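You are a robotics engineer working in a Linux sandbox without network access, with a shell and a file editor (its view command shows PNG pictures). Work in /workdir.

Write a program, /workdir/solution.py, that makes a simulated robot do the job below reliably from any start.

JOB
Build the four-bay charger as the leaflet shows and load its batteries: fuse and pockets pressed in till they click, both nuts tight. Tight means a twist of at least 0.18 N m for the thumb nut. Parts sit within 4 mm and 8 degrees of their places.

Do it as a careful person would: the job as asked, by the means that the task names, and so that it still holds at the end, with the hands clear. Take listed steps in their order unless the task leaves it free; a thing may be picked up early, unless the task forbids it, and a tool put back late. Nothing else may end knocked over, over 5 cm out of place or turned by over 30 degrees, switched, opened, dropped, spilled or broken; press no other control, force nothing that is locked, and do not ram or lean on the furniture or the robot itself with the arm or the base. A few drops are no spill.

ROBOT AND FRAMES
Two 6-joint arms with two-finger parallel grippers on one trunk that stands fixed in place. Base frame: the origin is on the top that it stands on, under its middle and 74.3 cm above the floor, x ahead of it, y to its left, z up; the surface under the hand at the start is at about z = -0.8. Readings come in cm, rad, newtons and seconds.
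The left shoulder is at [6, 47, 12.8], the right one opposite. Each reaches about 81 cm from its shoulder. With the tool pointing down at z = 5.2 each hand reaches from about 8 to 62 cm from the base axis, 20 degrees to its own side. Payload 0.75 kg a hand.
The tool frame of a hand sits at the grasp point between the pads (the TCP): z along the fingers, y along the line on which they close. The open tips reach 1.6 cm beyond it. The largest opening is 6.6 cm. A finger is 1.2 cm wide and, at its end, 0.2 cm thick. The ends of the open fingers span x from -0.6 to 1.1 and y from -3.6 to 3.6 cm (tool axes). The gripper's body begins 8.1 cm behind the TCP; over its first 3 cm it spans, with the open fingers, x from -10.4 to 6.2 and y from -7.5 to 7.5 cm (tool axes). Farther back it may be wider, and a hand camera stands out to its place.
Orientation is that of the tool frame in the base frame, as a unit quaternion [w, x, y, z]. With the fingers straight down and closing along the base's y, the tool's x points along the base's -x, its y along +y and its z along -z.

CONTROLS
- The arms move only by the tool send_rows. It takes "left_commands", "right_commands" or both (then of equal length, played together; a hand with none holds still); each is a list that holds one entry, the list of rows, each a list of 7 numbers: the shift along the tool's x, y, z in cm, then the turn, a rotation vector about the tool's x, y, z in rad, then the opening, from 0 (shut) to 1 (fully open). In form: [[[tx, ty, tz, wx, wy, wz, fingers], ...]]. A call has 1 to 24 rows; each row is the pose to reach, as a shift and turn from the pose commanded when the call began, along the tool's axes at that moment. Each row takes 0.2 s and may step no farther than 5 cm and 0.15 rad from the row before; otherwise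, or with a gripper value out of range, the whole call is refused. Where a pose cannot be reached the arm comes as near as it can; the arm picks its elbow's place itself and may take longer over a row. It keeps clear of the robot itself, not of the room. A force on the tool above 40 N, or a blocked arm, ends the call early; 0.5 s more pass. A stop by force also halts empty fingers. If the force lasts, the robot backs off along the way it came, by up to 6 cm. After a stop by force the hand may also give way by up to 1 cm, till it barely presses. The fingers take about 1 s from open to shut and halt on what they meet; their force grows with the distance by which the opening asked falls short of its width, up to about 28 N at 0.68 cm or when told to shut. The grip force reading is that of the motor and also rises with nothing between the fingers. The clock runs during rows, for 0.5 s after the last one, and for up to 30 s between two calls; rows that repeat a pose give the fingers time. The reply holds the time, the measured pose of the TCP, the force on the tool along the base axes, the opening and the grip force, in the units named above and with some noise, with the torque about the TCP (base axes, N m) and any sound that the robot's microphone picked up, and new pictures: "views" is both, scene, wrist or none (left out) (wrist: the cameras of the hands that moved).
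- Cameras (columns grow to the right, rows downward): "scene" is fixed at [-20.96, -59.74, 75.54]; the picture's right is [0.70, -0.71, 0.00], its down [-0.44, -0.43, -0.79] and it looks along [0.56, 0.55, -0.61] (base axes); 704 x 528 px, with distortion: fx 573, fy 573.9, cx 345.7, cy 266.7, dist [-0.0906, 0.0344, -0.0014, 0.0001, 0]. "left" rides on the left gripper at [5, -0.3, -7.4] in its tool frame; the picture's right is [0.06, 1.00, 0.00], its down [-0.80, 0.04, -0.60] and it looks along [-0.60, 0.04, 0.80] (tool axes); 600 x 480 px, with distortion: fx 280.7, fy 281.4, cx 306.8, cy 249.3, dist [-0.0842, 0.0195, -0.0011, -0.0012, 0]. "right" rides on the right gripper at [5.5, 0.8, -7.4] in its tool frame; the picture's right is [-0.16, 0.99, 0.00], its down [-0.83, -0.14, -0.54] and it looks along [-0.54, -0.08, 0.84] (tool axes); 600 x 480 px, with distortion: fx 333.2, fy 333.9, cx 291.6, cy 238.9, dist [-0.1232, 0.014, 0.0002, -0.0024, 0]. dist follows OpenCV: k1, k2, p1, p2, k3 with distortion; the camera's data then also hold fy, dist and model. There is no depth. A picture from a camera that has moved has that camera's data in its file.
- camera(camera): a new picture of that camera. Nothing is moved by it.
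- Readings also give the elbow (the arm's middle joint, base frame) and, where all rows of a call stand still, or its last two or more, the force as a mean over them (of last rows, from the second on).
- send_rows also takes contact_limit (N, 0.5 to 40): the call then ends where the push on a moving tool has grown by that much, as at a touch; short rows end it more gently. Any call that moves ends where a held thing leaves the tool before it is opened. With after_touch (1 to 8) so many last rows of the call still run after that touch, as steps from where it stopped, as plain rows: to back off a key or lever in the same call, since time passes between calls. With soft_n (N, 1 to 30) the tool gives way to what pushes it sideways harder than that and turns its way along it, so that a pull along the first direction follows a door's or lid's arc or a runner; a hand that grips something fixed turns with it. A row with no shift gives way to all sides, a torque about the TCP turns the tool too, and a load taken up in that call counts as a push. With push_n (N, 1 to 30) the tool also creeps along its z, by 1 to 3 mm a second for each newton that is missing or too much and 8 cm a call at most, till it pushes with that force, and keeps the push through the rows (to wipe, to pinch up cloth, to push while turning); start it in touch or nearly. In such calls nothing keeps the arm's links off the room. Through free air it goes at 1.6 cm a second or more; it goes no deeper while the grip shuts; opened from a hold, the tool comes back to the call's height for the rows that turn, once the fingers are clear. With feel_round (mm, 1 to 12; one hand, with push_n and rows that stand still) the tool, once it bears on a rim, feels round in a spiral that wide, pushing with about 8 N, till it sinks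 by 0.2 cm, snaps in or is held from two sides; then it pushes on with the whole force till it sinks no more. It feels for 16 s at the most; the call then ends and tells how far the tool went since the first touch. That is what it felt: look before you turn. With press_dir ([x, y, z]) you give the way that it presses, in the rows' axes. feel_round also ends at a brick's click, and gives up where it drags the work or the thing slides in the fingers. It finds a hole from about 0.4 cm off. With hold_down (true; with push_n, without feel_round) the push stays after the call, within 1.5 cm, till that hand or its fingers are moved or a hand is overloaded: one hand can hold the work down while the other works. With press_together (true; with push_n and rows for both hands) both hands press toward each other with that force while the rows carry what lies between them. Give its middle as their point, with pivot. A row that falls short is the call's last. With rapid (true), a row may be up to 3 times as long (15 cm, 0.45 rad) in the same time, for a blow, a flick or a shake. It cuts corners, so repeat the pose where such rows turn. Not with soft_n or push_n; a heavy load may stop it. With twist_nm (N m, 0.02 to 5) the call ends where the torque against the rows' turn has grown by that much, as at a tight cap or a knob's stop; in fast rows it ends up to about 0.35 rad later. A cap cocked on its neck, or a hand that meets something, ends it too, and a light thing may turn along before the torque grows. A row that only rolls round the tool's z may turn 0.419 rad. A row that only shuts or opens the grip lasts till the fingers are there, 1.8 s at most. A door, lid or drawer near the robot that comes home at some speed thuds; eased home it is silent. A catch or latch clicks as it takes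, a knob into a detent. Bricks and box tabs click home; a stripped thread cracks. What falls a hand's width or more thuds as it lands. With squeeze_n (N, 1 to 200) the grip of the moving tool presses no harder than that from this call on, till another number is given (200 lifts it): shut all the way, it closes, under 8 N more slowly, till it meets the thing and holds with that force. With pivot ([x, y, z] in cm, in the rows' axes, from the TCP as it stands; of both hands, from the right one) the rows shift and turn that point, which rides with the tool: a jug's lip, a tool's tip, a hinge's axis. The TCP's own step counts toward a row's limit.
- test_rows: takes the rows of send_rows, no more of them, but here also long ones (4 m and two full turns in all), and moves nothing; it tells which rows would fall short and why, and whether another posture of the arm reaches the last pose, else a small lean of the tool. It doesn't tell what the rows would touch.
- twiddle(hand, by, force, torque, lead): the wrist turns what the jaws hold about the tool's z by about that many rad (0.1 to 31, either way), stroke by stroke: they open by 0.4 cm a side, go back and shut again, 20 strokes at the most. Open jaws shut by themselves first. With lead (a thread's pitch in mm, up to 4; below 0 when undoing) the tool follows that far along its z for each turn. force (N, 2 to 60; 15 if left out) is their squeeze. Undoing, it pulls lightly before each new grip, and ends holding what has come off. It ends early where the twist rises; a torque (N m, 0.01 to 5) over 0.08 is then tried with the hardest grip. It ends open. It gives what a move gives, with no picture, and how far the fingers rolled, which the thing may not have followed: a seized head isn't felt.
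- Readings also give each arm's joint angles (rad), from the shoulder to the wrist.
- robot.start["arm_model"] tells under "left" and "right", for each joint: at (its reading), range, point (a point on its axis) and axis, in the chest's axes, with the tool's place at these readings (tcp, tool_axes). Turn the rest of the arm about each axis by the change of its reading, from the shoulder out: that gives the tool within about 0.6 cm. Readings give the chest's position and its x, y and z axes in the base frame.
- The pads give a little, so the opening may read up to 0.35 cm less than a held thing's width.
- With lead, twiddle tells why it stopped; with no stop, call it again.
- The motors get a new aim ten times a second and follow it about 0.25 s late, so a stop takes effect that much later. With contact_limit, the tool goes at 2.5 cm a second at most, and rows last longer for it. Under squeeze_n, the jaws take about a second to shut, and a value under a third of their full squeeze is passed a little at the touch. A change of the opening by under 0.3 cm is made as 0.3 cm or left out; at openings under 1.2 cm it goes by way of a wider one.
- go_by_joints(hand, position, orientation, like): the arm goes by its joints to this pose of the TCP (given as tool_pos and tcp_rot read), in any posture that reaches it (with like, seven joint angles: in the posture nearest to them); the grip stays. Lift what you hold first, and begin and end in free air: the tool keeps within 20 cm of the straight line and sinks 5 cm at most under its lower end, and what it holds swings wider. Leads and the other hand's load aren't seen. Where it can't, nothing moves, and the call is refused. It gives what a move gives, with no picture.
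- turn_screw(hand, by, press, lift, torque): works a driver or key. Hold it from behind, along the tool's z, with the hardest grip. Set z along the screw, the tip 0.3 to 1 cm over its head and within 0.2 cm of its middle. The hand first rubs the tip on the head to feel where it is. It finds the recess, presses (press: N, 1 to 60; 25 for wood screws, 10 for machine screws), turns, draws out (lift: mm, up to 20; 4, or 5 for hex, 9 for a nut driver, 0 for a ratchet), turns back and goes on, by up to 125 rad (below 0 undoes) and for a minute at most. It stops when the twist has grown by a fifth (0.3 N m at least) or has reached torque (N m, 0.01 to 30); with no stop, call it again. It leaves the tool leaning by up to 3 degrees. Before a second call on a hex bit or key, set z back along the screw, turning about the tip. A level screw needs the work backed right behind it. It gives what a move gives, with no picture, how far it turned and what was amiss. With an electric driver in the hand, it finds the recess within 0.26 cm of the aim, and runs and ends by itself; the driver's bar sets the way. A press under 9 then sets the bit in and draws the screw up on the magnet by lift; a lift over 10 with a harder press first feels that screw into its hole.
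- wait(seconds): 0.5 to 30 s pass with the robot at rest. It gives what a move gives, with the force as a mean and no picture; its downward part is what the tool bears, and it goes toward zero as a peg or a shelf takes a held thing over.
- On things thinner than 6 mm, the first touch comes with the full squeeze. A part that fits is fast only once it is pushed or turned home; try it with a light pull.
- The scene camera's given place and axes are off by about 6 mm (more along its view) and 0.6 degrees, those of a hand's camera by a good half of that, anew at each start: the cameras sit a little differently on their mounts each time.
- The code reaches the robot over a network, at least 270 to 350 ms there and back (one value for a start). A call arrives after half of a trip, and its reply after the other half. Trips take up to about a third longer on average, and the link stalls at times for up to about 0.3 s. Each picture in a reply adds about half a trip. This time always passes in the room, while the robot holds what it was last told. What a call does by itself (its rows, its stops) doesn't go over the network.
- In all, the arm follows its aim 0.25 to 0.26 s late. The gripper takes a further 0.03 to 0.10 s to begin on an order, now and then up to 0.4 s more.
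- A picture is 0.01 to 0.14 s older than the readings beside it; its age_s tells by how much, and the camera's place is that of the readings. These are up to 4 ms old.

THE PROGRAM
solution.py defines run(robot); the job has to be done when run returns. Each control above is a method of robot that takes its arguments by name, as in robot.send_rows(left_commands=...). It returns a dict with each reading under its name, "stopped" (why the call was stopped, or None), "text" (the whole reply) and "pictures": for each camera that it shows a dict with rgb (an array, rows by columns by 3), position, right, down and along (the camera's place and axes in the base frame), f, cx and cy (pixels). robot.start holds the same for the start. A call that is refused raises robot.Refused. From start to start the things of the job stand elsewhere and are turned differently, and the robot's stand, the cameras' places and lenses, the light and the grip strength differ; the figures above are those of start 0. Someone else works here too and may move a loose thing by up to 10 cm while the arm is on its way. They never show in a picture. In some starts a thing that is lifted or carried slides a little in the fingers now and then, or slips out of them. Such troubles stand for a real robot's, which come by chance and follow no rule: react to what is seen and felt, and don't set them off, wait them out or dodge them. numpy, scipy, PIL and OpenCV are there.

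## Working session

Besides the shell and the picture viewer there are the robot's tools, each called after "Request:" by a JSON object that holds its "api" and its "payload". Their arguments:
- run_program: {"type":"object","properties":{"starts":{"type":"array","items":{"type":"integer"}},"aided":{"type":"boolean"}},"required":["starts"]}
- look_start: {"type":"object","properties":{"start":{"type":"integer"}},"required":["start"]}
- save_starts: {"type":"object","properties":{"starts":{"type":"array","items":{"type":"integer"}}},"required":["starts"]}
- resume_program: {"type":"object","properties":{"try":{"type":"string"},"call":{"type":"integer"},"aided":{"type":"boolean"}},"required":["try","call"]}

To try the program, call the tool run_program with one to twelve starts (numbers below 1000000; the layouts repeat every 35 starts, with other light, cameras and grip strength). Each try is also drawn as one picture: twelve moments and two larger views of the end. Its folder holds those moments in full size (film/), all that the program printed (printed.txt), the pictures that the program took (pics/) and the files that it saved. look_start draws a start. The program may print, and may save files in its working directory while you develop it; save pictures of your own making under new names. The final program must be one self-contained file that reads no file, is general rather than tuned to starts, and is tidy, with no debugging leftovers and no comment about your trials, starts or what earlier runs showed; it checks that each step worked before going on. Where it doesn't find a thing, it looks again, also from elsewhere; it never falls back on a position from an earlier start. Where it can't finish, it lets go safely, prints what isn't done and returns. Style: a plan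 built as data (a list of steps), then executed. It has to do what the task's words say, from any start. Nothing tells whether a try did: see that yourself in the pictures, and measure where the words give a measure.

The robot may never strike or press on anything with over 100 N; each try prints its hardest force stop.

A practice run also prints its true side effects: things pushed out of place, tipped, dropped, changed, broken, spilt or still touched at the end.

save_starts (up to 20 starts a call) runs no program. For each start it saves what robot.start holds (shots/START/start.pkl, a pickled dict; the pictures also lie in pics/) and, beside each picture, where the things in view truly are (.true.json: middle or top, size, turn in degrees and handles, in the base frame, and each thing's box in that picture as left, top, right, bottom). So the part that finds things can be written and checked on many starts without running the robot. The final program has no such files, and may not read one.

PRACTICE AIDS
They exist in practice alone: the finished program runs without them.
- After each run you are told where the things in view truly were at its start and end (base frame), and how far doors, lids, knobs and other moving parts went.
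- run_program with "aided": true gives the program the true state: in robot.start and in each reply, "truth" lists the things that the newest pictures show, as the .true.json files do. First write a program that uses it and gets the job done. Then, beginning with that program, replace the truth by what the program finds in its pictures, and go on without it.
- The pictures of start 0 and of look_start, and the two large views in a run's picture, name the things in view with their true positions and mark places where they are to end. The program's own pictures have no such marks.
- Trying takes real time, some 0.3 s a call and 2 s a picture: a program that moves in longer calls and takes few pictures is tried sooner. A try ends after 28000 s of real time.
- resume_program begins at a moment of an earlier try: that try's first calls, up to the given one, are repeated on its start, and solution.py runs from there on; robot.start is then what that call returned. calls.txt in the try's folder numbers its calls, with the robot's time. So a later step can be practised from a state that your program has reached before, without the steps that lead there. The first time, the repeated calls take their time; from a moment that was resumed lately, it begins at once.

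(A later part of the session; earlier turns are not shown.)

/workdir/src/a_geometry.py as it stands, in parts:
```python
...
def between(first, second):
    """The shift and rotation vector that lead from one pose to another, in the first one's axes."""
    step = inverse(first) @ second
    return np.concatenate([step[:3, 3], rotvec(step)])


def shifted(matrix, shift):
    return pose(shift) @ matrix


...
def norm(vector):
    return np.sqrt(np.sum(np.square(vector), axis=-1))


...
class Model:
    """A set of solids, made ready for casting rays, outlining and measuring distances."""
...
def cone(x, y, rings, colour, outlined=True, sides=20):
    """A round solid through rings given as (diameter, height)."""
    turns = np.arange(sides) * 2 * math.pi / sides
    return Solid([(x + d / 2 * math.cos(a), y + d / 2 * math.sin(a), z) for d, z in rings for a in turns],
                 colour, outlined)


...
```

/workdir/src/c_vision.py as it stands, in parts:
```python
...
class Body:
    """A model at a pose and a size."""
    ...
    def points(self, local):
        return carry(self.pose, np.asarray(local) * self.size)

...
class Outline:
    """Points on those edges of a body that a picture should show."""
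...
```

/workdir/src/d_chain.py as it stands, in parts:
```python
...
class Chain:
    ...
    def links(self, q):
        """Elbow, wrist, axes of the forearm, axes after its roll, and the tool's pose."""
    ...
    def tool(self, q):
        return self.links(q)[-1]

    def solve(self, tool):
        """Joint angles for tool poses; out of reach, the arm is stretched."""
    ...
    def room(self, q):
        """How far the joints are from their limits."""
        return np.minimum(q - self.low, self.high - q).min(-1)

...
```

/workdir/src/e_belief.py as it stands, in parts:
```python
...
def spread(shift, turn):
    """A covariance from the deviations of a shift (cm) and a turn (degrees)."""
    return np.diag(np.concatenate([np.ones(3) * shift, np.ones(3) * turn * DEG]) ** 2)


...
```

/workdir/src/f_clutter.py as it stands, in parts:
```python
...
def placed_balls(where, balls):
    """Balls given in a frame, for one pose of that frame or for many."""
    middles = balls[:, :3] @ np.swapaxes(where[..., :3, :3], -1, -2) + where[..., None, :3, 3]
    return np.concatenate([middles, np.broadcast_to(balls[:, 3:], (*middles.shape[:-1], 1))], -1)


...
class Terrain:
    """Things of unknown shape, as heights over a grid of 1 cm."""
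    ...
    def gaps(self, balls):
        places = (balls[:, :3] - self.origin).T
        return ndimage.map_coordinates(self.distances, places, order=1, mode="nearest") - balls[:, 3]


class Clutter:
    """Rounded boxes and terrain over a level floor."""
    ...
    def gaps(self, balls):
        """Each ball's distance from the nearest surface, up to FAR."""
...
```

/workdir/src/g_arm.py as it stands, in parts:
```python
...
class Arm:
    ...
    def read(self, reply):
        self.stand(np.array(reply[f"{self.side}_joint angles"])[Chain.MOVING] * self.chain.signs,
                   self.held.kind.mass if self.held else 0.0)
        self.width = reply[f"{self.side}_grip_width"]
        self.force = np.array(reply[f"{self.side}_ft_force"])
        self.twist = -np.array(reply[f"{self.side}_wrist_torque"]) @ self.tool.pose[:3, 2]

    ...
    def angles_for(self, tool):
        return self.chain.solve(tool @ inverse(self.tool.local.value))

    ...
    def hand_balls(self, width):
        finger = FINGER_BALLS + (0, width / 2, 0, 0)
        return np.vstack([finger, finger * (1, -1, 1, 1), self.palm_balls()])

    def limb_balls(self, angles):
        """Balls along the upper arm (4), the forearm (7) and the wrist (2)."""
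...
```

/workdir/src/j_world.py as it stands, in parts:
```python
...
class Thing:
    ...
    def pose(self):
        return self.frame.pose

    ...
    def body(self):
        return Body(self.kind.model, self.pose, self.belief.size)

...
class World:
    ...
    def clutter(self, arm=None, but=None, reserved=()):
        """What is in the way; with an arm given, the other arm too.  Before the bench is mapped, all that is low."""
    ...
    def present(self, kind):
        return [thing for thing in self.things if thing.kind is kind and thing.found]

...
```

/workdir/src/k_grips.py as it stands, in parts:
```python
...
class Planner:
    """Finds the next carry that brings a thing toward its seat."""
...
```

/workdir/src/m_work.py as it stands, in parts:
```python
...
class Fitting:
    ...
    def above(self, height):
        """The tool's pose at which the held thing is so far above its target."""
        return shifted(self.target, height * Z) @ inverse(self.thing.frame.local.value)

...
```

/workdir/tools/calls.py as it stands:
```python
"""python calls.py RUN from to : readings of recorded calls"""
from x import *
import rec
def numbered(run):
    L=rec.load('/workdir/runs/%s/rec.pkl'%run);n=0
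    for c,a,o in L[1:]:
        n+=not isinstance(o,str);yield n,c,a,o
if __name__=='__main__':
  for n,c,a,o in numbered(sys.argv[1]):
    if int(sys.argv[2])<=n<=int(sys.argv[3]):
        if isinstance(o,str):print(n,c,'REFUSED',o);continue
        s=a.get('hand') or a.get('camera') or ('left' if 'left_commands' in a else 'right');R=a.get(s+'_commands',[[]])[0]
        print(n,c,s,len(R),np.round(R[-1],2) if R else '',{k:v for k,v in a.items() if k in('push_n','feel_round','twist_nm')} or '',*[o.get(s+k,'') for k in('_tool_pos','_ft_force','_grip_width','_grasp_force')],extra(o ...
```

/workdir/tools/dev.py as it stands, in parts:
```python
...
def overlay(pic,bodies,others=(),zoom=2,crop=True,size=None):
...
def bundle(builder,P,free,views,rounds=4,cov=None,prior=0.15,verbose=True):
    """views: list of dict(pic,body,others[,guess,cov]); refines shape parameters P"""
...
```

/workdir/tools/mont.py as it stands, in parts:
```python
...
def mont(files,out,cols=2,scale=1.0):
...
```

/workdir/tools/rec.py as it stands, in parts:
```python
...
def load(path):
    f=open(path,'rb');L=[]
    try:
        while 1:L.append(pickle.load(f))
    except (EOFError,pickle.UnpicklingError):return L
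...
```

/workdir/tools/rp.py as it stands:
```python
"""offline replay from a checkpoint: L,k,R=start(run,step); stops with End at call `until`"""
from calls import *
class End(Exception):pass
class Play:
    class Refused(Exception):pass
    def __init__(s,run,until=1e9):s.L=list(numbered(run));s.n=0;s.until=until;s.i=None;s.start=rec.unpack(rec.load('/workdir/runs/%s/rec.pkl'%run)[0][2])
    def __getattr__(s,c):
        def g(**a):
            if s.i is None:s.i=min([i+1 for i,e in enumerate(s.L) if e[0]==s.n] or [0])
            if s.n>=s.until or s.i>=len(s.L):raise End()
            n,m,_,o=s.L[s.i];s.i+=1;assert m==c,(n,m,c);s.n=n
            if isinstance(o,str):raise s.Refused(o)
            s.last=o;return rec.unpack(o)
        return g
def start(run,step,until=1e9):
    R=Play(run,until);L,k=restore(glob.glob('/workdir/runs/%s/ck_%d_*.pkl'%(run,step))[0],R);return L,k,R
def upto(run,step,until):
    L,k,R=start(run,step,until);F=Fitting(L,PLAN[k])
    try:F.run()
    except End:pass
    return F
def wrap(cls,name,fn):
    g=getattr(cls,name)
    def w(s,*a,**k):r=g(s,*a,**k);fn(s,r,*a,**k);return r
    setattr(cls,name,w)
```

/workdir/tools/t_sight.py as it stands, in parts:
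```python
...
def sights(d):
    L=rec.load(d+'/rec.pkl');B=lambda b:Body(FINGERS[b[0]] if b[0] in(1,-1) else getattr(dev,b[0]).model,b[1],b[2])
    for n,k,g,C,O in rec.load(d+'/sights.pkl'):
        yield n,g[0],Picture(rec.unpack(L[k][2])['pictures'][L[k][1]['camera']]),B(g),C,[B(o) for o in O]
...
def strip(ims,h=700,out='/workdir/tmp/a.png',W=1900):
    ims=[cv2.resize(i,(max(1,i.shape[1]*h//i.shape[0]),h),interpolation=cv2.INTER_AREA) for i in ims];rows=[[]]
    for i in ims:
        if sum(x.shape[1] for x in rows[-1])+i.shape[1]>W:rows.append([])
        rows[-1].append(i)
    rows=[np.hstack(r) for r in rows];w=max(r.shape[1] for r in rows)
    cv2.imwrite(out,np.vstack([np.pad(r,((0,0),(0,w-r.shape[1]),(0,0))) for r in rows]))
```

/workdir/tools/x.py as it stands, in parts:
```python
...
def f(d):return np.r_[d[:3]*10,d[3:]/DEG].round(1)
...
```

```bash
cd /workdir/tools && OMP_NUM_THREADS=1 python - <<'F'
from calls import *
for r in(3,1):
 for s in('right','left'):
  out='%d %s'%(r,s)
  for n,c,a,o in numbered('035_start%d'%r):
    if c=='go_by_joints' and a['hand']==s:out+=' <%d %s>'%(n,(np.array(o[s+'_tool_pos'])-a['position']).round(2))
    if c=='send_rows' and s+'_commands' in a and norm(np.abs(o[s+'_tool_pos'])-[32.6,44.1,31.1])<.7:out+=' %d:%.1f,%.1f,%.1f'%(n,*o[s+'_tool_pos'])
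  print(out)
F
```

```text
3 right <1 [ 0.06  0.03 -1.22]> 80:32.4,-44.3,31.5 123:32.5,-44.3,30.9 148:32.8,-43.8,30.7 149:32.6,-44.3,31.0 185:32.6,-44.4,31.2 211:32.5,-44.2,31.0 269:32.7,-44.5,31.0 <349 [-0.11 -0.39 -1.19]> <363 [-0.17 -0.38 -1.29]> 368:32.7,-44.4,31.2 405:33.1,-43.9,31.0 406:32.7,-44.4,31.0 680:32.7,-44.5,31.2
3 left <3 [ 0.06 -0.03 -0.69]> 33:32.8,44.3,31.2 240:32.3,43.9,31.2 305:32.3,43.8,31.0 355:32.4,43.8,31.2 <506 [-0.23  0.23 -0.9 ]> 518:32.2,43.9,31.1 639:32.1,43.9,30.9 705:32.0,43.8,31.0 772:32.1,43.9,31.0
1 right <1 [ 0.03  0.02 -0.77]> 3:32.6,-44.3,31.6 78:32.6,-44.4,31.7 126:33.1,-44.0,31.4 195:32.9,-44.1,31.0 <382 [-0.2  -0.33 -1.05]> <398 [-0.2  -0.37 -1.21]> 404:33.2,-44.1,31.4 <611 [-0.2  -0.29 -1.28]> <670 [-0.18 -0.34 -1.29]> 737:33.2,-44.1,31.4 805:33.1,-44.0,30.9 <883 [-0.15 -0.29 -1.59]> <1012 [-0.06  0.03 -1.12]> 1030:33.0,-44.0,30.9
1 left <4 [ 0.03 -0.03 -0.69]> 35:32.3,44.5,31.5 <539 [-0.15  0.25 -0.93]> <730 [-0.29  0.24 -1.12]> <745 [-0.2   0.24 -1.25]> <798 [-0.19  0.3  -0.91]> <813 [-0.1   0.33 -1.15]> <868 [-0.26  0.31 -1.49]> <936 [-0.19  0.37 -1.42]>
```

```bash
cd /workdir/tools && cat > q.py <<'F'
from rp import *
wrap(Arm,'play',lambda s,r,A,**k:print(s.rig.robot.n,s.side,(1e3*(np.array(A)[-5:,1:3]-s.joints.read[1:3])).T.round().tolist(),s.joints.read.round(3), norm(s.chain.links(A[-1])[1]-s.chain.shoulder)))
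F=upto('035_start3',10,523)
D=pickle.load(open('../tmp/fr.pkl','rb'))[3];a=F.arm
for sd,n,Q,q0,q1,t,Fo,z in D:
    if sd=='right' and 363<n<535:print(n,(1e3*(q1-Q[-1]-Arm.GIVE*t)).round(),np.sign(Q[-1]-Q[-2])[:3], a.chain.tool(Q[-1])[:3,3])
for sd,n,Q,q0,q1,t,Fo,z in D:
    if sd=='right' and n in(269,680):print(n,a.chain.tool(Q[-1])[:3,3])
F
OMP_NUM_THREADS=1 python q.py
```

```text
518 left [[160.0, 103.0, 45.0, 5.0, -13.0], [-49.0, -32.0, -15.0, -4.0, 1.0]] [-0.07 -0.49  1.8  -0.06  1.51  0.01] 42.18204696837814
519 right [[-45.0, -29.0, -14.0, -3.0, 2.0], [22.0, 5.0, -11.0, -23.0, -28.0]] [ 1.42  0.56  1.29 -0.01  1.3   1.36] 52.24059557489631
521 right [[-35.0, -23.0, -10.0, 3.0], [-32.0, -27.0, -22.0, -19.0]] [ 1.42  0.6   1.32 -0.01  1.24  1.34] 51.515664326466116
522 right [[-16.0, -9.0, -2.0, 5.0, 13.0], [-16.0, -14.0, -12.0, -10.0, -8.0]] [ 1.42  0.62  1.34 -0.01  1.17  1.34] 51.00228333509279
523 right [[-5.0, -1.0, 4.0, 9.0], [-20.0, -20.0, -20.0, -20.0]] [ 1.42  0.64  1.36 -0.01  1.16  1.34] 51.0022833350928
364 [ 0.  0. -0. -0.  0.  0.] [0. 1. 1.] [28.89 -0.99  5.16]
365 [ 0.  0. -0. -2.  0.  0.] [0. 0. 0.] [28.89 -0.99  5.16]
366 [-5. 17.  7.  1. -4. -5.] [ 1. -1. -1.] [28.72 -0.92 11.16]
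368 [  4.  13. -17.  -3.   4.  -7.] [-1. -1.  1.] [ 32.37 -44.45  31.39]
380 [ -1. -16.  22.   4.  -7.   2.] [ 1.  1. -1.] [23.3  -3.19 34.64]
381 [-3. -8.  0.  8.  4. -3.] [ 1.  1. -1.] [19.32  5.54 31.16]
382 [ -1. -13.  -3.   5.   4.   3.] [1. 1. 1.] [18.4   9.54 23.23]
404 [  5.   6.  24.  -6. -17.   6.] [-1. -1. -1.] [13.2   8.01 25.28]
405 [  7.  12. -10.  -5.  -5.   7.] [-1. -1.  1.] [ 32.69 -44.    31.45]
406 [-0.  9. -8.  1. -6.  3.] [-1. -1.  1.] [ 32.37 -44.45  31.38]
421 [ -4. -16.  13.  -5.   0.   4.] [ 1.  1. -1.] [25.    1.2  16.65]
519 [ -2. -22.  20.   2.  -6.   2.] [ 1.  1. -1.] [13.71  2.84  7.69]
521 [ -4. -24.  10.   6.   1.  -2.] [1. 1. 1.] [13.67  2.63  4.23]
522 [ -1. -33.  -0.   5.  -2.  -3.] [1. 1. 1.] [13.66  2.61  1.72]
523 [  1. -30.  12.   5.  -9.  -3.] [0. 1. 0.] [13.64  2.44  0.98]
524 [  1. -30.  10.   5. -10.  -3.] [0. 0. 0.] [13.64  2.44  0.98]
525 [ -1. -30.  10.   5.   4.  -3.] [0. 0. 0.] [13.64  2.44  0.98]
526 [ -0.   2.  28.   3. -11.  -3.] [-1. -1. -1.] [13.58  2.61  9.19]
527 [ -0. -40.  54.   2. -13. -21.] [-1.  1. -1.] [ 7.57 16.69 19.43]
529 [ -1.   1.  14.   8.  -7. -10.] [-1. -1.  1.] [21.14  1.41 19.24]
531 [-1.  1. -6. -7.  7.  8.] [-1. -1.  1.] [19.65 -9.04 12.41]
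533 [ -3. -22.  12.   1.   7.   4.] [ 1.  1. -1.] [15.5   8.6  17.32]
269 [ 32.37 -44.44  31.4 ]
680 [ 32.37 -44.45  31.37]
```

```bash
cd /workdir/tools
cat >> rp.py <<'F'
def terrain_map(W,k=7):
    H=(W.terrain.distances==0).sum(2);im=cv2.applyColorMap(np.clip(H*9,0,255).astype(np.uint8),cv2.COLORMAP_JET);im[H==0]=255
    im=cv2.resize(im,None,fx=k,fy=k,interpolation=cv2.INTER_NEAREST)
    for t in W.things:
        if t.found:cv2.polylines(im,[cv2.convexHull((((t.body.points(t.kind.model.corners)[:,:2]-Terrain.CELLS[0,0]+.5)*k)[:,::-1]).astype(np.int32))],True,(0,0,0),1)
    return np.ascontiguousarray(im[::-1,::-1])
def why(W,t):
    P=Planner(W,t);print(t.kind.name,t.pose[:3,3],'taking',np.isfinite(P.taking).sum(1),P.taking.min(1))
    tools=t.pose@P.grips.poses
    for k in np.argsort(tools[:,2,2])[:12:2]:
      for a in W.rig.arms:
        q=a.chain.solve(tools[k]);b=np.vstack([placed_balls(tools[k],a.hand_balls(P.grips.widths[k]+.9)),a.limb_balls(q)]);g=W.terrain.gaps(b);g2=Clutter([P.clutter.boxes]).gaps(b)
        if a.chain.room(q)>-.1:print('  ',a.side,'room %.2f terrain %.2f(%d) boxes %.2f(%d) floor %.2f'%(a.chain.room(q),g.min(),g.argmin(),g2.min(),g2.argmin(),(b[:,2]-b[:,3]-W.floor).min()))
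F
cat > q.py <<'F'
from rp import *
L,k,R=start('035_start4',5);W=L.world;why(W,W.present(CAPACITOR)[0]);ims=[terrain_map(W,6)]
F=upto('035_start1',8,411);W=F.world;ims.append(terrain_map(W,6));a=F.arm
C=W.clutter(a,a.held);g=a.angles_for(F.above(F.rim+F.step.approach));print(a.joints.true,g,a.gaps(np.array([a.joints.true,g]),C))
print(a.gaps(np.linspace(a.joints.true,g,12),C),a.gaps(np.linspace(a.joints.true,g,12),C,loaded=False))
print([a.gaps(a.angles_for(shifted(a.tool.pose,h*Z)),C) for h in range(0,12,2)])
mont(ims,'/workdir/tmp/a.png',2)
F
OMP_NUM_THREADS=1 python q.py
```

```text
capacitor [ 54.26 -20.59  -0.86] taking [0 0] [inf inf]
   right room 0.41 terrain -0.46(65) boxes 3.00(0) floor 2.22
   right room 0.39 terrain -0.80(62) boxes 3.00(0) floor 2.23
   right room 0.29 terrain -1.09(50) boxes 2.83(65) floor 2.19
   right room 0.45 terrain -0.94(65) boxes 3.00(0) floor 2.17
   right room 0.35 terrain -0.61(26) boxes 2.78(65) floor 2.16
   right room 0.42 terrain -1.04(51) boxes 3.00(0) floor 2.18
The cover: the left arm finds no clear way.
[-0.2   0.01  1.99  0.01  1.15 -0.13] [-1.03  0.6   0.88  0.01  1.66  0.34] [1.79 2.16]
[ 1.79  0.71  0.06 -0.17 -1.7   0.   -0.07  0.    1.21  1.48  1.73  2.16] [ 3.    3.    3.   -0.17 -1.7   1.38 -0.07  2.9   3.    3.    3.    3.  ]
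[np.float64(1.7893753051757812), np.float64(2.300938129425049), np.float64(2.776766538619995), np.float64(3.0), np.float64(3.0), np.float64(3.0)]
```

View /workdir/tmp/a.png

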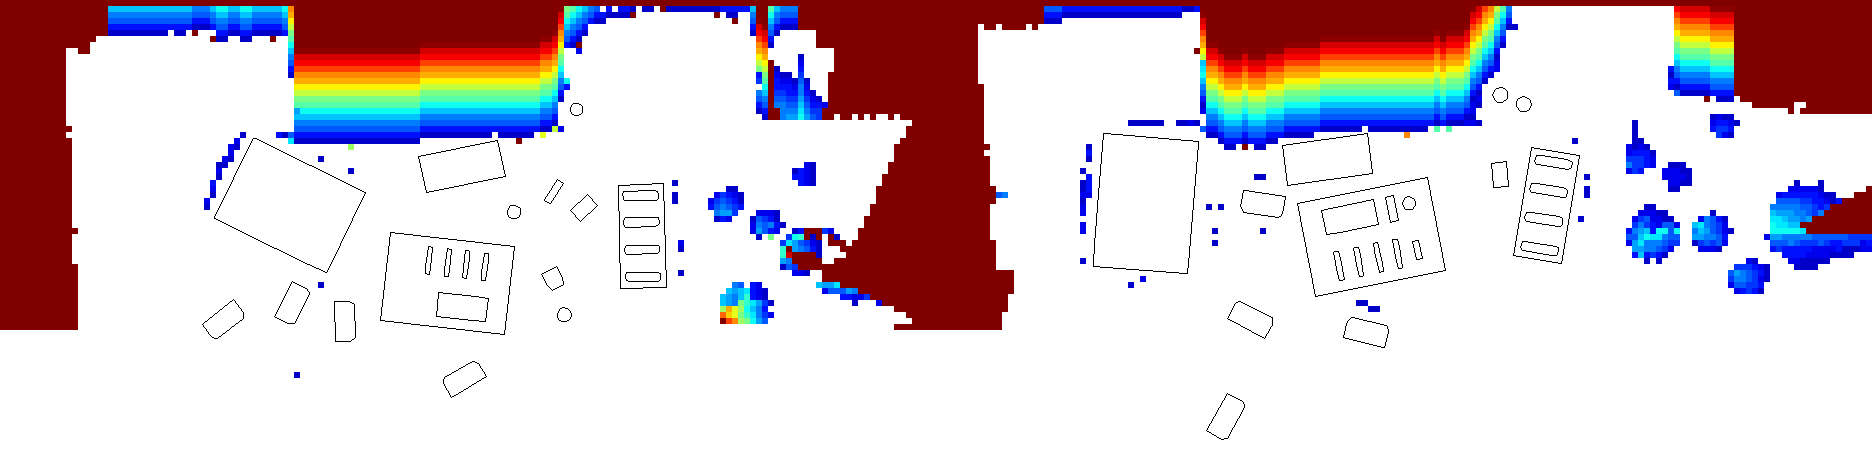

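```bash
cd /workdir/tools && cat > q.py <<'F'
from t_sight import *
V=[]
def b(P):return [cone(0,0,[(P['d'],0),(P['d'],P['h']-P['c']),(P['t'],P['h'])],WHITE),box(0,0,3,3,(-.1,0),SLATE,False)]
P=dict(d=.62,h=1.25,c=.15,t=.45)
for r in(1,2,3):
  S=[s for s in sights('/workdir/runs/035_start%d'%r) if s[1] in('COVER','NUT')]
  for c in S:
    N=[x for x in S if x[0]==c[0] and x[1]=='NUT' and np.array_equal(x[2].raw,c[2].raw)]
    if c[1]!='COVER' or not N:continue
    F=fit(*c[2:],rivals=4);G=fit(*N[0][2:],rivals=4);B=F.body
    st=min([B.pose@pose(np.array([*s,COVER_TOP])*B.size) for s in STUDS],key=lambda p:norm((p-G.body.pose)[:3,3]))
    if between(st,G.body.pose)[2]<1.7:continue
    V.append(dict(pic=c[2],body=Body(Model(b(P)),st,B.size),others=[G.body]+c[5][:2],n=(r,c[0])));V[-1]['guess']=V[-1]['body']
P=bundle(b,P,list(P),V,6,np.pad(spread((.1,.1,.02),.2),(0,1)))
print([(v['n'],round(v['match'],2),len(Outline(v['pic'],v['body'],v['others'])),(between(v['guess'].pose,v['body'].pose)[:2]*10).round(1).tolist()) for v in V])
strip([overlay(v['pic'],[v['body']],v['others'],size=600) for v in V if v['match']],260)
F
OMP_NUM_THREADS=1 python q.py
```

```text
round 0 match 0.724 step 0.030
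round 1 match 0.743 step 0.057
round 2 match 0.749 step 0.039
round 3 match 0.756 step 0.014
round 4 match 0.752 step 0.016
round 5 match 0.757 step 0.022
d=0.592(11), h=1.298(16), c=0.252(47), t=0.468(14)
[((1, 465), 0.78, 19, [0.8, 0.1]), ((1, 467), 0.87, 35, [1.4, -0.2]), ((1, 471), 0.0, 0, [0.0, 0.0]), ((1, 471), 0.91, 35, [1.5, -0.2]), ((1, 585), 0.66, 34, [1.6, 0.5]), ((1, 587), 0.84, 31, [-0.3, 0.1]), ((1, 598), 0.0, 0, [0.0, 0.0]), ((1, 598), 0.84, 27, [0.1, 0.5]), ((2, 429), 0.77, 38, [-1.3, -0.2]), ((2, 431), 0.8, 25, [-0.6, 0.2]), ((2, 436), 0.87, 20, [-1.6, -0.1]), ((2, 436), 0.73, 17, [-0.7, 0.1]), ((2, 463), 0.82, 19, [-0.0, 1.4]), ((2, 465), 0.86, 35, [-0.5, 0.5]), ((2, 468), 0.95, 11, [-0.8, 0.2]), ((2, 468), 0.88, 32, [-0.6, 0.4]), ((2, 603), 0.82, 43, [-1.4, 0.4]), ((2, 605), 0.85, 47, [-1.5, 0.3]), ((3, 420), 0.89, 22, [-0.4, -0.9]), ((3, 422), 0.74, 28, [0.7, -0.8]), ((3, 428), 0.95, 11, [-0.7, -0.9]), ((3, 428), 0.8, 28, [0.6, -1.0])]
```

View /workdir/tmp/a.png

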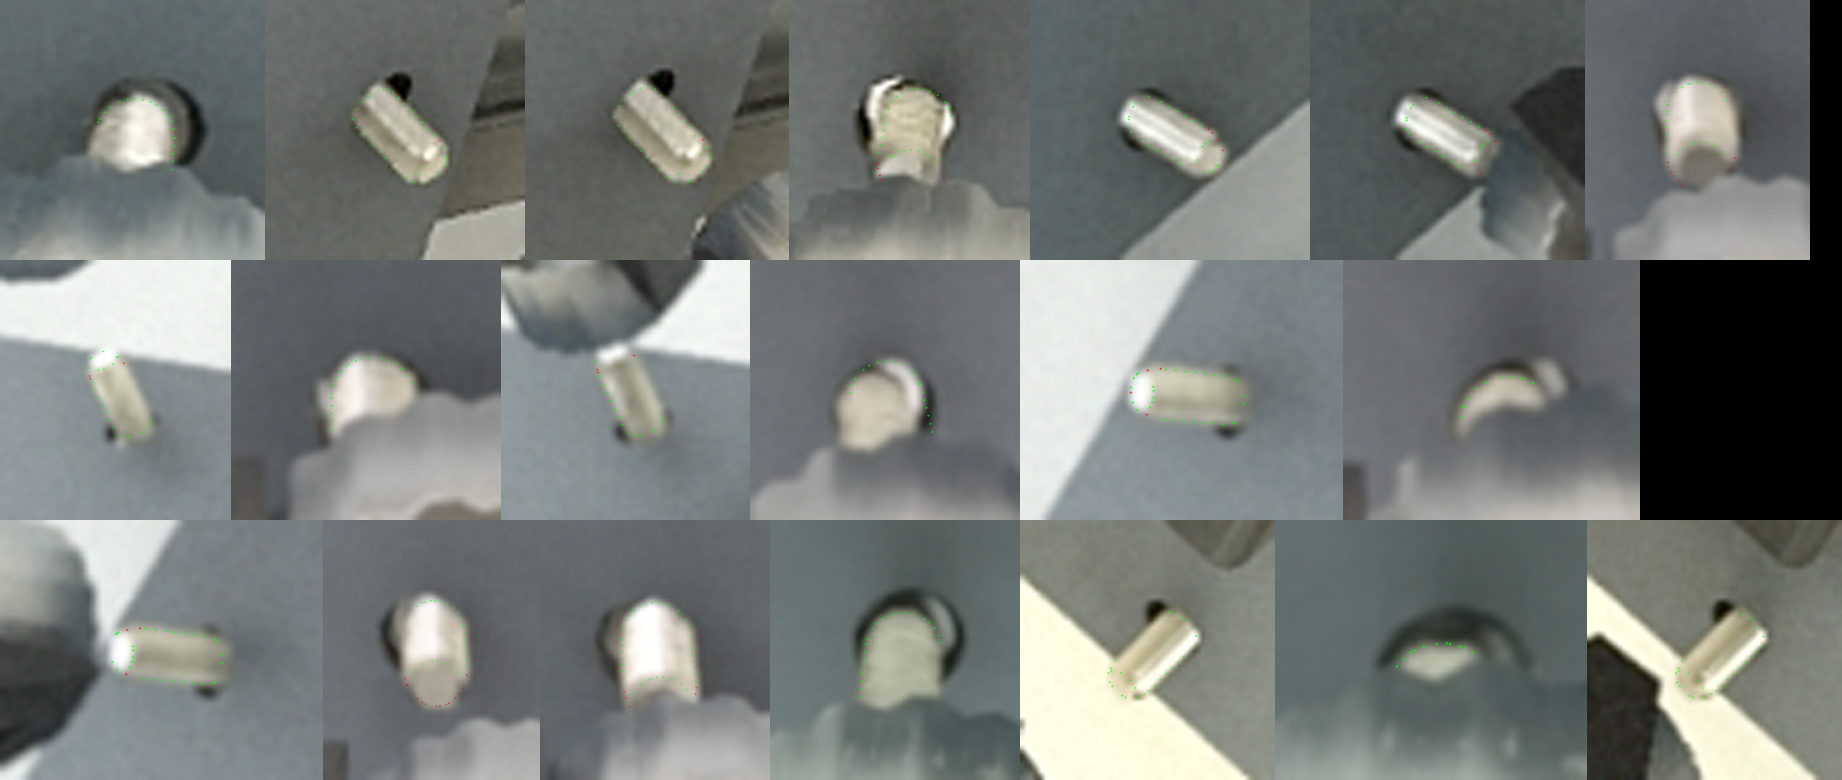

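```bash
cd /workdir && wc -l src/*.py && ls tools && cat src/m_work.py
```

```text
   207 src/a_geometry.py
   154 src/b_models.py
   296 src/c_vision.py
    84 src/d_chain.py
   149 src/e_belief.py
    84 src/f_clutter.py
   365 src/g_arm.py
    91 src/h_views.py
   219 src/i_detect.py
   205 src/j_world.py
   165 src/k_grips.py
    94 src/l_survey.py
   358 src/m_work.py
    25 src/n_run.py
  2496 total
__pycache__
build.sh
calib.py
calls.py
ck.py
dev.py
e_body.py
e_nut.py
ed.py
ex.py
fake.py
fr.py
kin_data.py
kin_fit.py
lg.sh
m_chassis.py
m_crop.py
m_finger.py
m_ortho.py
m_pack.py
m_parts.py
m_rack.py
mont.py
q.py
q2.py
rec.py
replay.py
rp.py
stub.sh
stubx.sh
sv.py
t_body.py
t_cal.py
t_col.py
t_det.py
t_fric.py
t_lab.py
t_plan.py
t_s2.py
t_servo.py
t_sight.py
t_ter.py
t_top.py
t_wall.py
t_why.py
tr.py
x.py
z.py
# --------------------------------------------------------------------------
# The plan, and fitting one part
# --------------------------------------------------------------------------

@dataclass(frozen=True)
class Step:
    """One part: its kind, what it goes onto, its seat there, the seat's depth, and how it is made fast."""
    kind: Kind
    base: Kind
    seat: tuple
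    depth: float
    fastening: str = "lower"
    approach: float = 2.5    # cm above the rim from which it comes straight down


PLAN = [
    *(Step(CARD, CHASSIS, (*seat, PLATE), 0.97) for seat in CARD_SEATS),
    Step(SUPPLY, CHASSIS, (*SUPPLY_SEAT, PLATE), 0.76),
    Step(CAPACITOR, CHASSIS, (*CAPACITOR_SEAT, PLATE), 0.89),
    Step(FAN, CHASSIS, (*FAN_SEAT, PLATE), 0.96),
    Step(FUSE, CHASSIS, (*FUSE_SEAT, PLATE), 1.17, "press"),
    Step(COVER, CHASSIS, (0, 0, PLATE), 1.3, approach=7.5),
    *(Step(NUT, CHASSIS, (*stud, PLATE + COVER_TOP), 1.2, "screw") for stud in STUDS),
    *(Step(POCKET, COVER, (*bay, COVER_TOP - POCKET_FOOT), POCKET_FOOT, "press") for bay in BAYS),
    *(Step(PACK, COVER, (*bay, COVER_TOP - POCKET_FOOT + POCKET_FLOOR), 2.17) for bay in BAYS),
]


class Fitting:
    """Carries out one step of the plan."""

    TRIES = 24
    UPRIGHT = 18 * DEG
    TIGHT = 0.3    # N m on a nut; the job's 0.18 and a margin for the friction in the reading
    PLAY = spread((0.1, 0.04, 0.1), (1, 2, 1))      # how a thing may sit in the fingers that have just shut on it
    SLIDE = spread((0.15, 0.01, 0.15), (0.3, 3, 0.3))     # how it may have slid there since the last look
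    NUDGE = spread((0.15, 0.15, 0), (0, 0, 0.7))    # how the work may have slid on the bench

    def __init__(self, lookout, step):
        self.lookout, self.world, self.rig, self.step = lookout, lookout.world, lookout.rig, step
        self.base = self.world.chassis if step.base is CHASSIS else self.world.cover
        self.thing = self.move = self.arm = self.watcher = None
        self.shunned, self.clicks, self.work_lost = [], self.rig.clicks, False

    # ---- where things are

    @property
    def seat(self):
        return self.base.pose @ pose(np.array(self.step.seat) * self.rig.belief.size)

    @property
    def rim(self):
        return self.step.depth * self.rig.belief.size

    @property
    def target(self):
        return self.seat if self.move.final else self.move.target

    @property
    def height(self):
        return self.thing.pose[2, 3] - self.target[2, 3]

    @property
    def foot(self):
        """The middle of the held thing's underside, in the tool's frame."""
        return self.thing.frame.local.value[:3, 3]

    @property
    def entered(self):
        offset = between(self.seat, self.thing.pose)
        return norm(offset[:2]) < 0.6 and -1 < offset[2] < self.rim - 0.17

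    @property
    def seated(self):
        offset = between(self.seat, self.thing.pose)
        return norm(offset[:3]) < 0.3 and angle(self.thing.pose[:3, 2], Z) < 6 * DEG

    @property
    def loose(self):
        return [thing for thing in self.world.present(self.step.kind) if not thing.fitted]

    @property
    def steepest(self):
        """How far the fingers may lean at the seat: a nut is turned, and a started part pressed home, from above."""
        if self.step.fastening == "screw":
            return 4 * DEG
        return self.UPRIGHT if self.step.fastening == "press" and self.thing and self.entered else STEEPEST

    def above(self, height):
        """The tool's pose at which the held thing is so far above its target."""
        return shifted(self.target, height * Z) @ inverse(self.thing.frame.local.value)

    def opening_at(self, tool):
        """The opening that leaves the fingers most room between the thing and its neighbours."""
        clutter = self.world.clutter(but=self.thing)
        openings = np.minimum(self.move.width + np.array([2.0, 1.6, 1.2, 0.9, 0.7]), FULL_OPENING)
        return max(openings, key=lambda opening: round(min(
            (opening - self.move.width) / 2, clutter.gaps(placed_balls(tool, self.arm.hand_balls(opening))).min()), 1))

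    def views(self):
        return [arm.look() for arm in (self.watcher, self.arm) if arm]

    def sees(self, views, thing):
        """In how many of the views the thing is found where it should be; the cover's edges are faint."""
        return sum(bool(self.world.sight(view, thing, 0.33 if thing.kind is COVER else 0.42)) for view in views)

    def sees_load(self, views, slid=1.0):
        for wider in (slid, 9):
            self.thing.frame.loosen(wider * self.SLIDE, self.arm.tool.pose @ pose(PINCH))
            if self.sees(views, self.thing):
                return True
        return False

    def look_at_load(self, views, slid=1.0):
        if not self.sees_load(views, slid):
            raise Trouble("it is not to be seen in the fingers")

    def look_at_work(self, views):
        self.work_lost = not self.sees(views[::-1], self.world.work) and self.step.kind is not COVER
        if self.work_lost:
            raise Trouble("the work is not where it was")

    def look_at_both(self, slid=1.0):
        views = self.views()
        self.look_at_work(views)
        self.look_at_load(views, slid)

    def call_watcher(self):
        """Has the other hand look on from the side, from where a thing's height and lean show best."""
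        arm, other, seated = self.arm, self.rig.other(self.arm), self.above(0)
        reserved = [arm.balls(arm.angles_for(tool)) + (0, 0, 0, 2)
                    for tool in (arm.tool.pose, seated, seated @ pose(-BACK_OFF * Z))]
        views = self.lookout.look_across(other, self.thing, 1, reserved)
        self.thing.frame.loosen(self.SLIDE, arm.tool.pose @ pose(PINCH))
        self.sees(views, self.world.work)
        self.watcher = other if self.sees(views, self.thing) else None
        if self.step.kind is PACK and not self.world.read_label(self.thing, views):
            raise Trouble("it is the wrong way round")

    # ---- the parts of a carry

    def grasp(self):
        arm, thing, move = self.arm, self.thing, self.move
        arm.opening = self.opening_at(thing.pose @ move.grip)
        self.lookout.go(arm, arm.angles_for(thing.pose @ move.grip @ pose(-BACK_OFF * Z)))
        if not self.sees([arm.look()], thing):
            self.world.lose(thing)
            raise Trouble("it is not where it was")
        tool = thing.pose @ move.grip
        arm.glide(tool @ pose(-BACK_OFF / 2 * Z))
        self.shut_at(tool)
        self.seize()

    def shut_at(self, tool):
        arm, width = self.arm, self.move.width
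        arm.glide(tool, 0.5)
        short = arm.tool.pose[2, 3] - tool[2, 3]
        if short > 0.12:
            arm.dip(PINCH, short)
        arm.set_opening(0)
        if abs(arm.width + 0.1 - width) > 0.2 + 0.06 * width:
            arm.set_opening(self.opening_at(tool))
            self.world.lose(self.thing)
            raise Trouble("the fingers did not get hold of it")

    def seize(self):
        """The fingers centre the thing and square it up; along their pads it stays as it was."""
        pinch, grip = self.arm.tool.pose @ pose(PINCH), self.move.grip @ pose(PINCH)
        offset = between(pinch, self.thing.pose @ grip) * (1, 0, 1, 0, 1, 0)
        self.thing.frame.put(self.arm.tool, pinch @ nudge(offset) @ inverse(grip), self.PLAY, pinch)
        self.arm.held = self.thing

    def lift(self):
        self.arm.glide(shifted(self.arm.tool.pose, 3 * Z), 0.5)
        self.look_at_load(self.views())

    def set_down(self):
        arm = self.arm
        self.lookout.go(arm, arm.angles_for(self.above(3)))
        self.look_at_load(self.views())
        arm.glide(self.above(1.2), 0.5)
        arm.glide(self.above(0), 0.3)
        arm.dip(self.foot, max(self.height, 0) + 0.1)
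        if self.height > 0.3:
            arm.dip(self.foot, 0.3)
        if self.height > 0.5:
            raise Trouble("something is in the way where it was to stand")
        self.release(self.rig.belief.table)
        aside = (self.thing.pose - self.target)[:3, 3] * (1, 1, 0)
        self.thing.frame.put(self.rig.belief.table, shifted(self.target, aside), RESTING)

    def insert(self):
        """Lines the thing up over its seat and brings it past the rim."""
        arm = self.arm
        self.lookout.go(arm, arm.angles_for(self.above(self.rim + self.step.approach)))
        self.look_at_both()
        self.call_watcher()

        def poise():
            return arm.poised(self.above(self.rim), self.foot, 1.0)

        arm.glide(arm.chain.tool(poise()), 0.5)
        arm.settle(poise(), self.foot, 0.08)
        self.look_at_both(0.1)
        arm.settle(poise(), self.foot, 0.04)
        arm.dip(self.foot, max(self.height - self.rim, 0) + max(0.4, 0.28 * self.rim))
        if not self.entered:
            arm.dip(self.foot, 0.3)
        if not self.entered:
            arm.push(8, feel_round=3)
        self.world.chassis.frame.loosen(self.NUDGE)
        self.look_at_both()
        if not self.entered or angle(self.thing.pose[:3, 2], Z) > 6 * DEG:
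            raise Trouble("it came down on the rim")

    def lower(self):
        self.arm.glide(self.above(-0.15), 0.3)
        if self.height > 0.2:
            self.arm.dip(self.foot, 0.4)
        if self.height > 0.2:
            self.arm.push(10, feel_round=3)
        self.thing.fast = True

    def press(self):
        """Pushes the thing in lightly; with upright fingers, on till it clicks."""
        self.arm.push(30 if angle(self.move.grip[:3, 2], -Z) < self.UPRIGHT else 12)
        self.thing.fast = self.rig.clicks > self.clicks

    def regrip(self, roll, point):
        """Takes the nut anew, with the last joint at `roll` and a point of the tool on the nut's axis."""
        arm = self.arm
        arm.set_opening(self.move.width + 1.4)
        if not arm.aim_known:
            arm.renew_aim()
        arm.roll(roll - arm.joints.true[5])
        angles = np.append(arm.angles_for(self.seat @ self.move.grip)[:5], roll)
        self.shut_at(arm.chain.tool(angles) @ arm.tool.local.value @ pose(-point))

    def tighten(self, roll):
        """Turns the nut in small steps, past where the pads bite best on its rim; returns the highest twist."""
        arm, pivot, highest = self.arm, PINCH * X, 0.0
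        self.regrip(roll, pivot)
        for _ in range(14):
            arm.play([arm.chain.solve(arm.chain.tool(arm.aim) @ pose(pivot) @ turned(0.05 * Z) @ pose(-pivot))])
            highest = max(highest, arm.twist)
            if highest > self.TIGHT:
                break
        return highest

    def screw(self):
        """Spins the nut down stroke by stroke, and tightens it where it resists."""
        arm, enough = self.arm, self.TIGHT
        self.let_be(self.base.frame)
        self.thing.frame.put(self.base.frame, self.seat, spread((0.03, 0.03, 0.3), 1))
        first, last = arm.free_rolls(arm.joints.true, self.world.clutter(arm, self.thing))
        for _ in range(int(55 / max(last - first, 0.8)) + 8):
            self.regrip(first, 0 * X)
            if arm.roll(last - first, twist_nm=0.12)["stopped"]:
                twist = self.tighten(first)
                self.thing.fast = twist > enough
                if self.thing.fast:
                    break
                enough = max(enough - 0.04 * (twist > 0.15), 0.22)
        self.world.chassis.frame.loosen(self.NUDGE)

    def let_be(self, support):
        """From now on the thing goes with what it stands on."""
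        self.thing.frame.attach(support)
        self.arm.held, self.arm.joints.load = None, 0.0

    def release(self, support):
        arm = self.arm
        self.let_be(support)
        arm.play([arm.aim_for(arm.joints.true)])
        arm.set_opening(self.opening_at(arm.tool.pose))
        arm.glide(arm.tool.pose @ pose(-BACK_OFF * Z))

    def check(self):
        """Looks whether the thing sits in its seat; in doubt, from several sides."""
        thing, views, felt = self.thing, self.views(), self.seated
        thing.frame.loosen(spread((0.07, 0.07, 0.2 if self.watcher else 0.07), 4 / thing.kind.model.radius))
        self.look_at_work(views)
        if self.sees(views, thing) < len(views) or thing.fast and not (self.seated and (felt or self.watcher)):
            self.lookout.study(thing, [self.seat, thing.pose])
        thing.fitted = thing.found and thing.fast and self.seated

    # ---- the whole step

    def choose(self):
        """The part that is easiest to bring to the seat, and its next carry."""
        lift, loose, options = self.rim + self.step.approach, self.loose, []
        for thing in [self.thing] if self.thing in loose else loose:
            try:
                options.append((Planner(self.world, thing, self.shunned).plan(self.seat, lift, self.steepest), thing))
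            except Trouble:
                continue
        if not options:
            raise Trouble("no grip brings it to its seat" if loose else "it is not to be found")
        self.move, self.thing = min(options, key=lambda option: option[0].cost)
        self.arm = self.move.arm
        if self.move.final:
            twin = inverse(self.move.target) @ self.seat
            self.thing.frame.relabel(twin)
            self.move.grip = inverse(twin) @ self.move.grip

    def carry(self):
        self.watcher = None
        self.choose()
        if not self.arm.held:
            self.grasp()
            if not (self.move.final and self.entered):
                self.lift()
        if not self.move.final:
            self.set_down()
            return
        if not self.entered:
            self.insert()
        getattr(self, self.step.fastening)()
        self.release(self.base.frame)
        self.check()

    def put_away(self):
        self.watcher, planner = None, Planner(self.world, self.thing)
        self.move = planner.detour(np.full_like(planner.taking, np.inf))
        if np.isinf(self.move.cost):
            raise Trouble(f"there is no place to put the {self.step.kind.name} down")
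        self.set_down()

    def recover(self):
        """Gets the hand clear, and finds again whatever has gone astray."""
        arm, thing = self.arm, self.thing
        if arm:
            self.shunned.append(self.move)
            if arm.held and arm.width < self.move.width - 0.45 and not self.sees_load([arm.look()]):
                self.world.lose(thing)
                arm.held = None
            arm.rise(self.world.clutter(arm, thing))
        if self.work_lost:
            self.lookout.find_work()
        if thing and not thing.found:
            self.lookout.find(thing.kind, thing.body.middle)
        elif not self.loose:
            self.lookout.find(self.step.kind)

    def run(self):
        action = self.carry
        for _ in range(self.TRIES):
            try:
                action()
                action = self.carry
            except Trouble as trouble:
                print(f"The {self.step.kind.name}: {trouble}.")
                action = self.recover
            if self.thing and self.thing.fitted:
                return
        raise Trouble(f"the {self.step.kind.name} could not be fitted")
```

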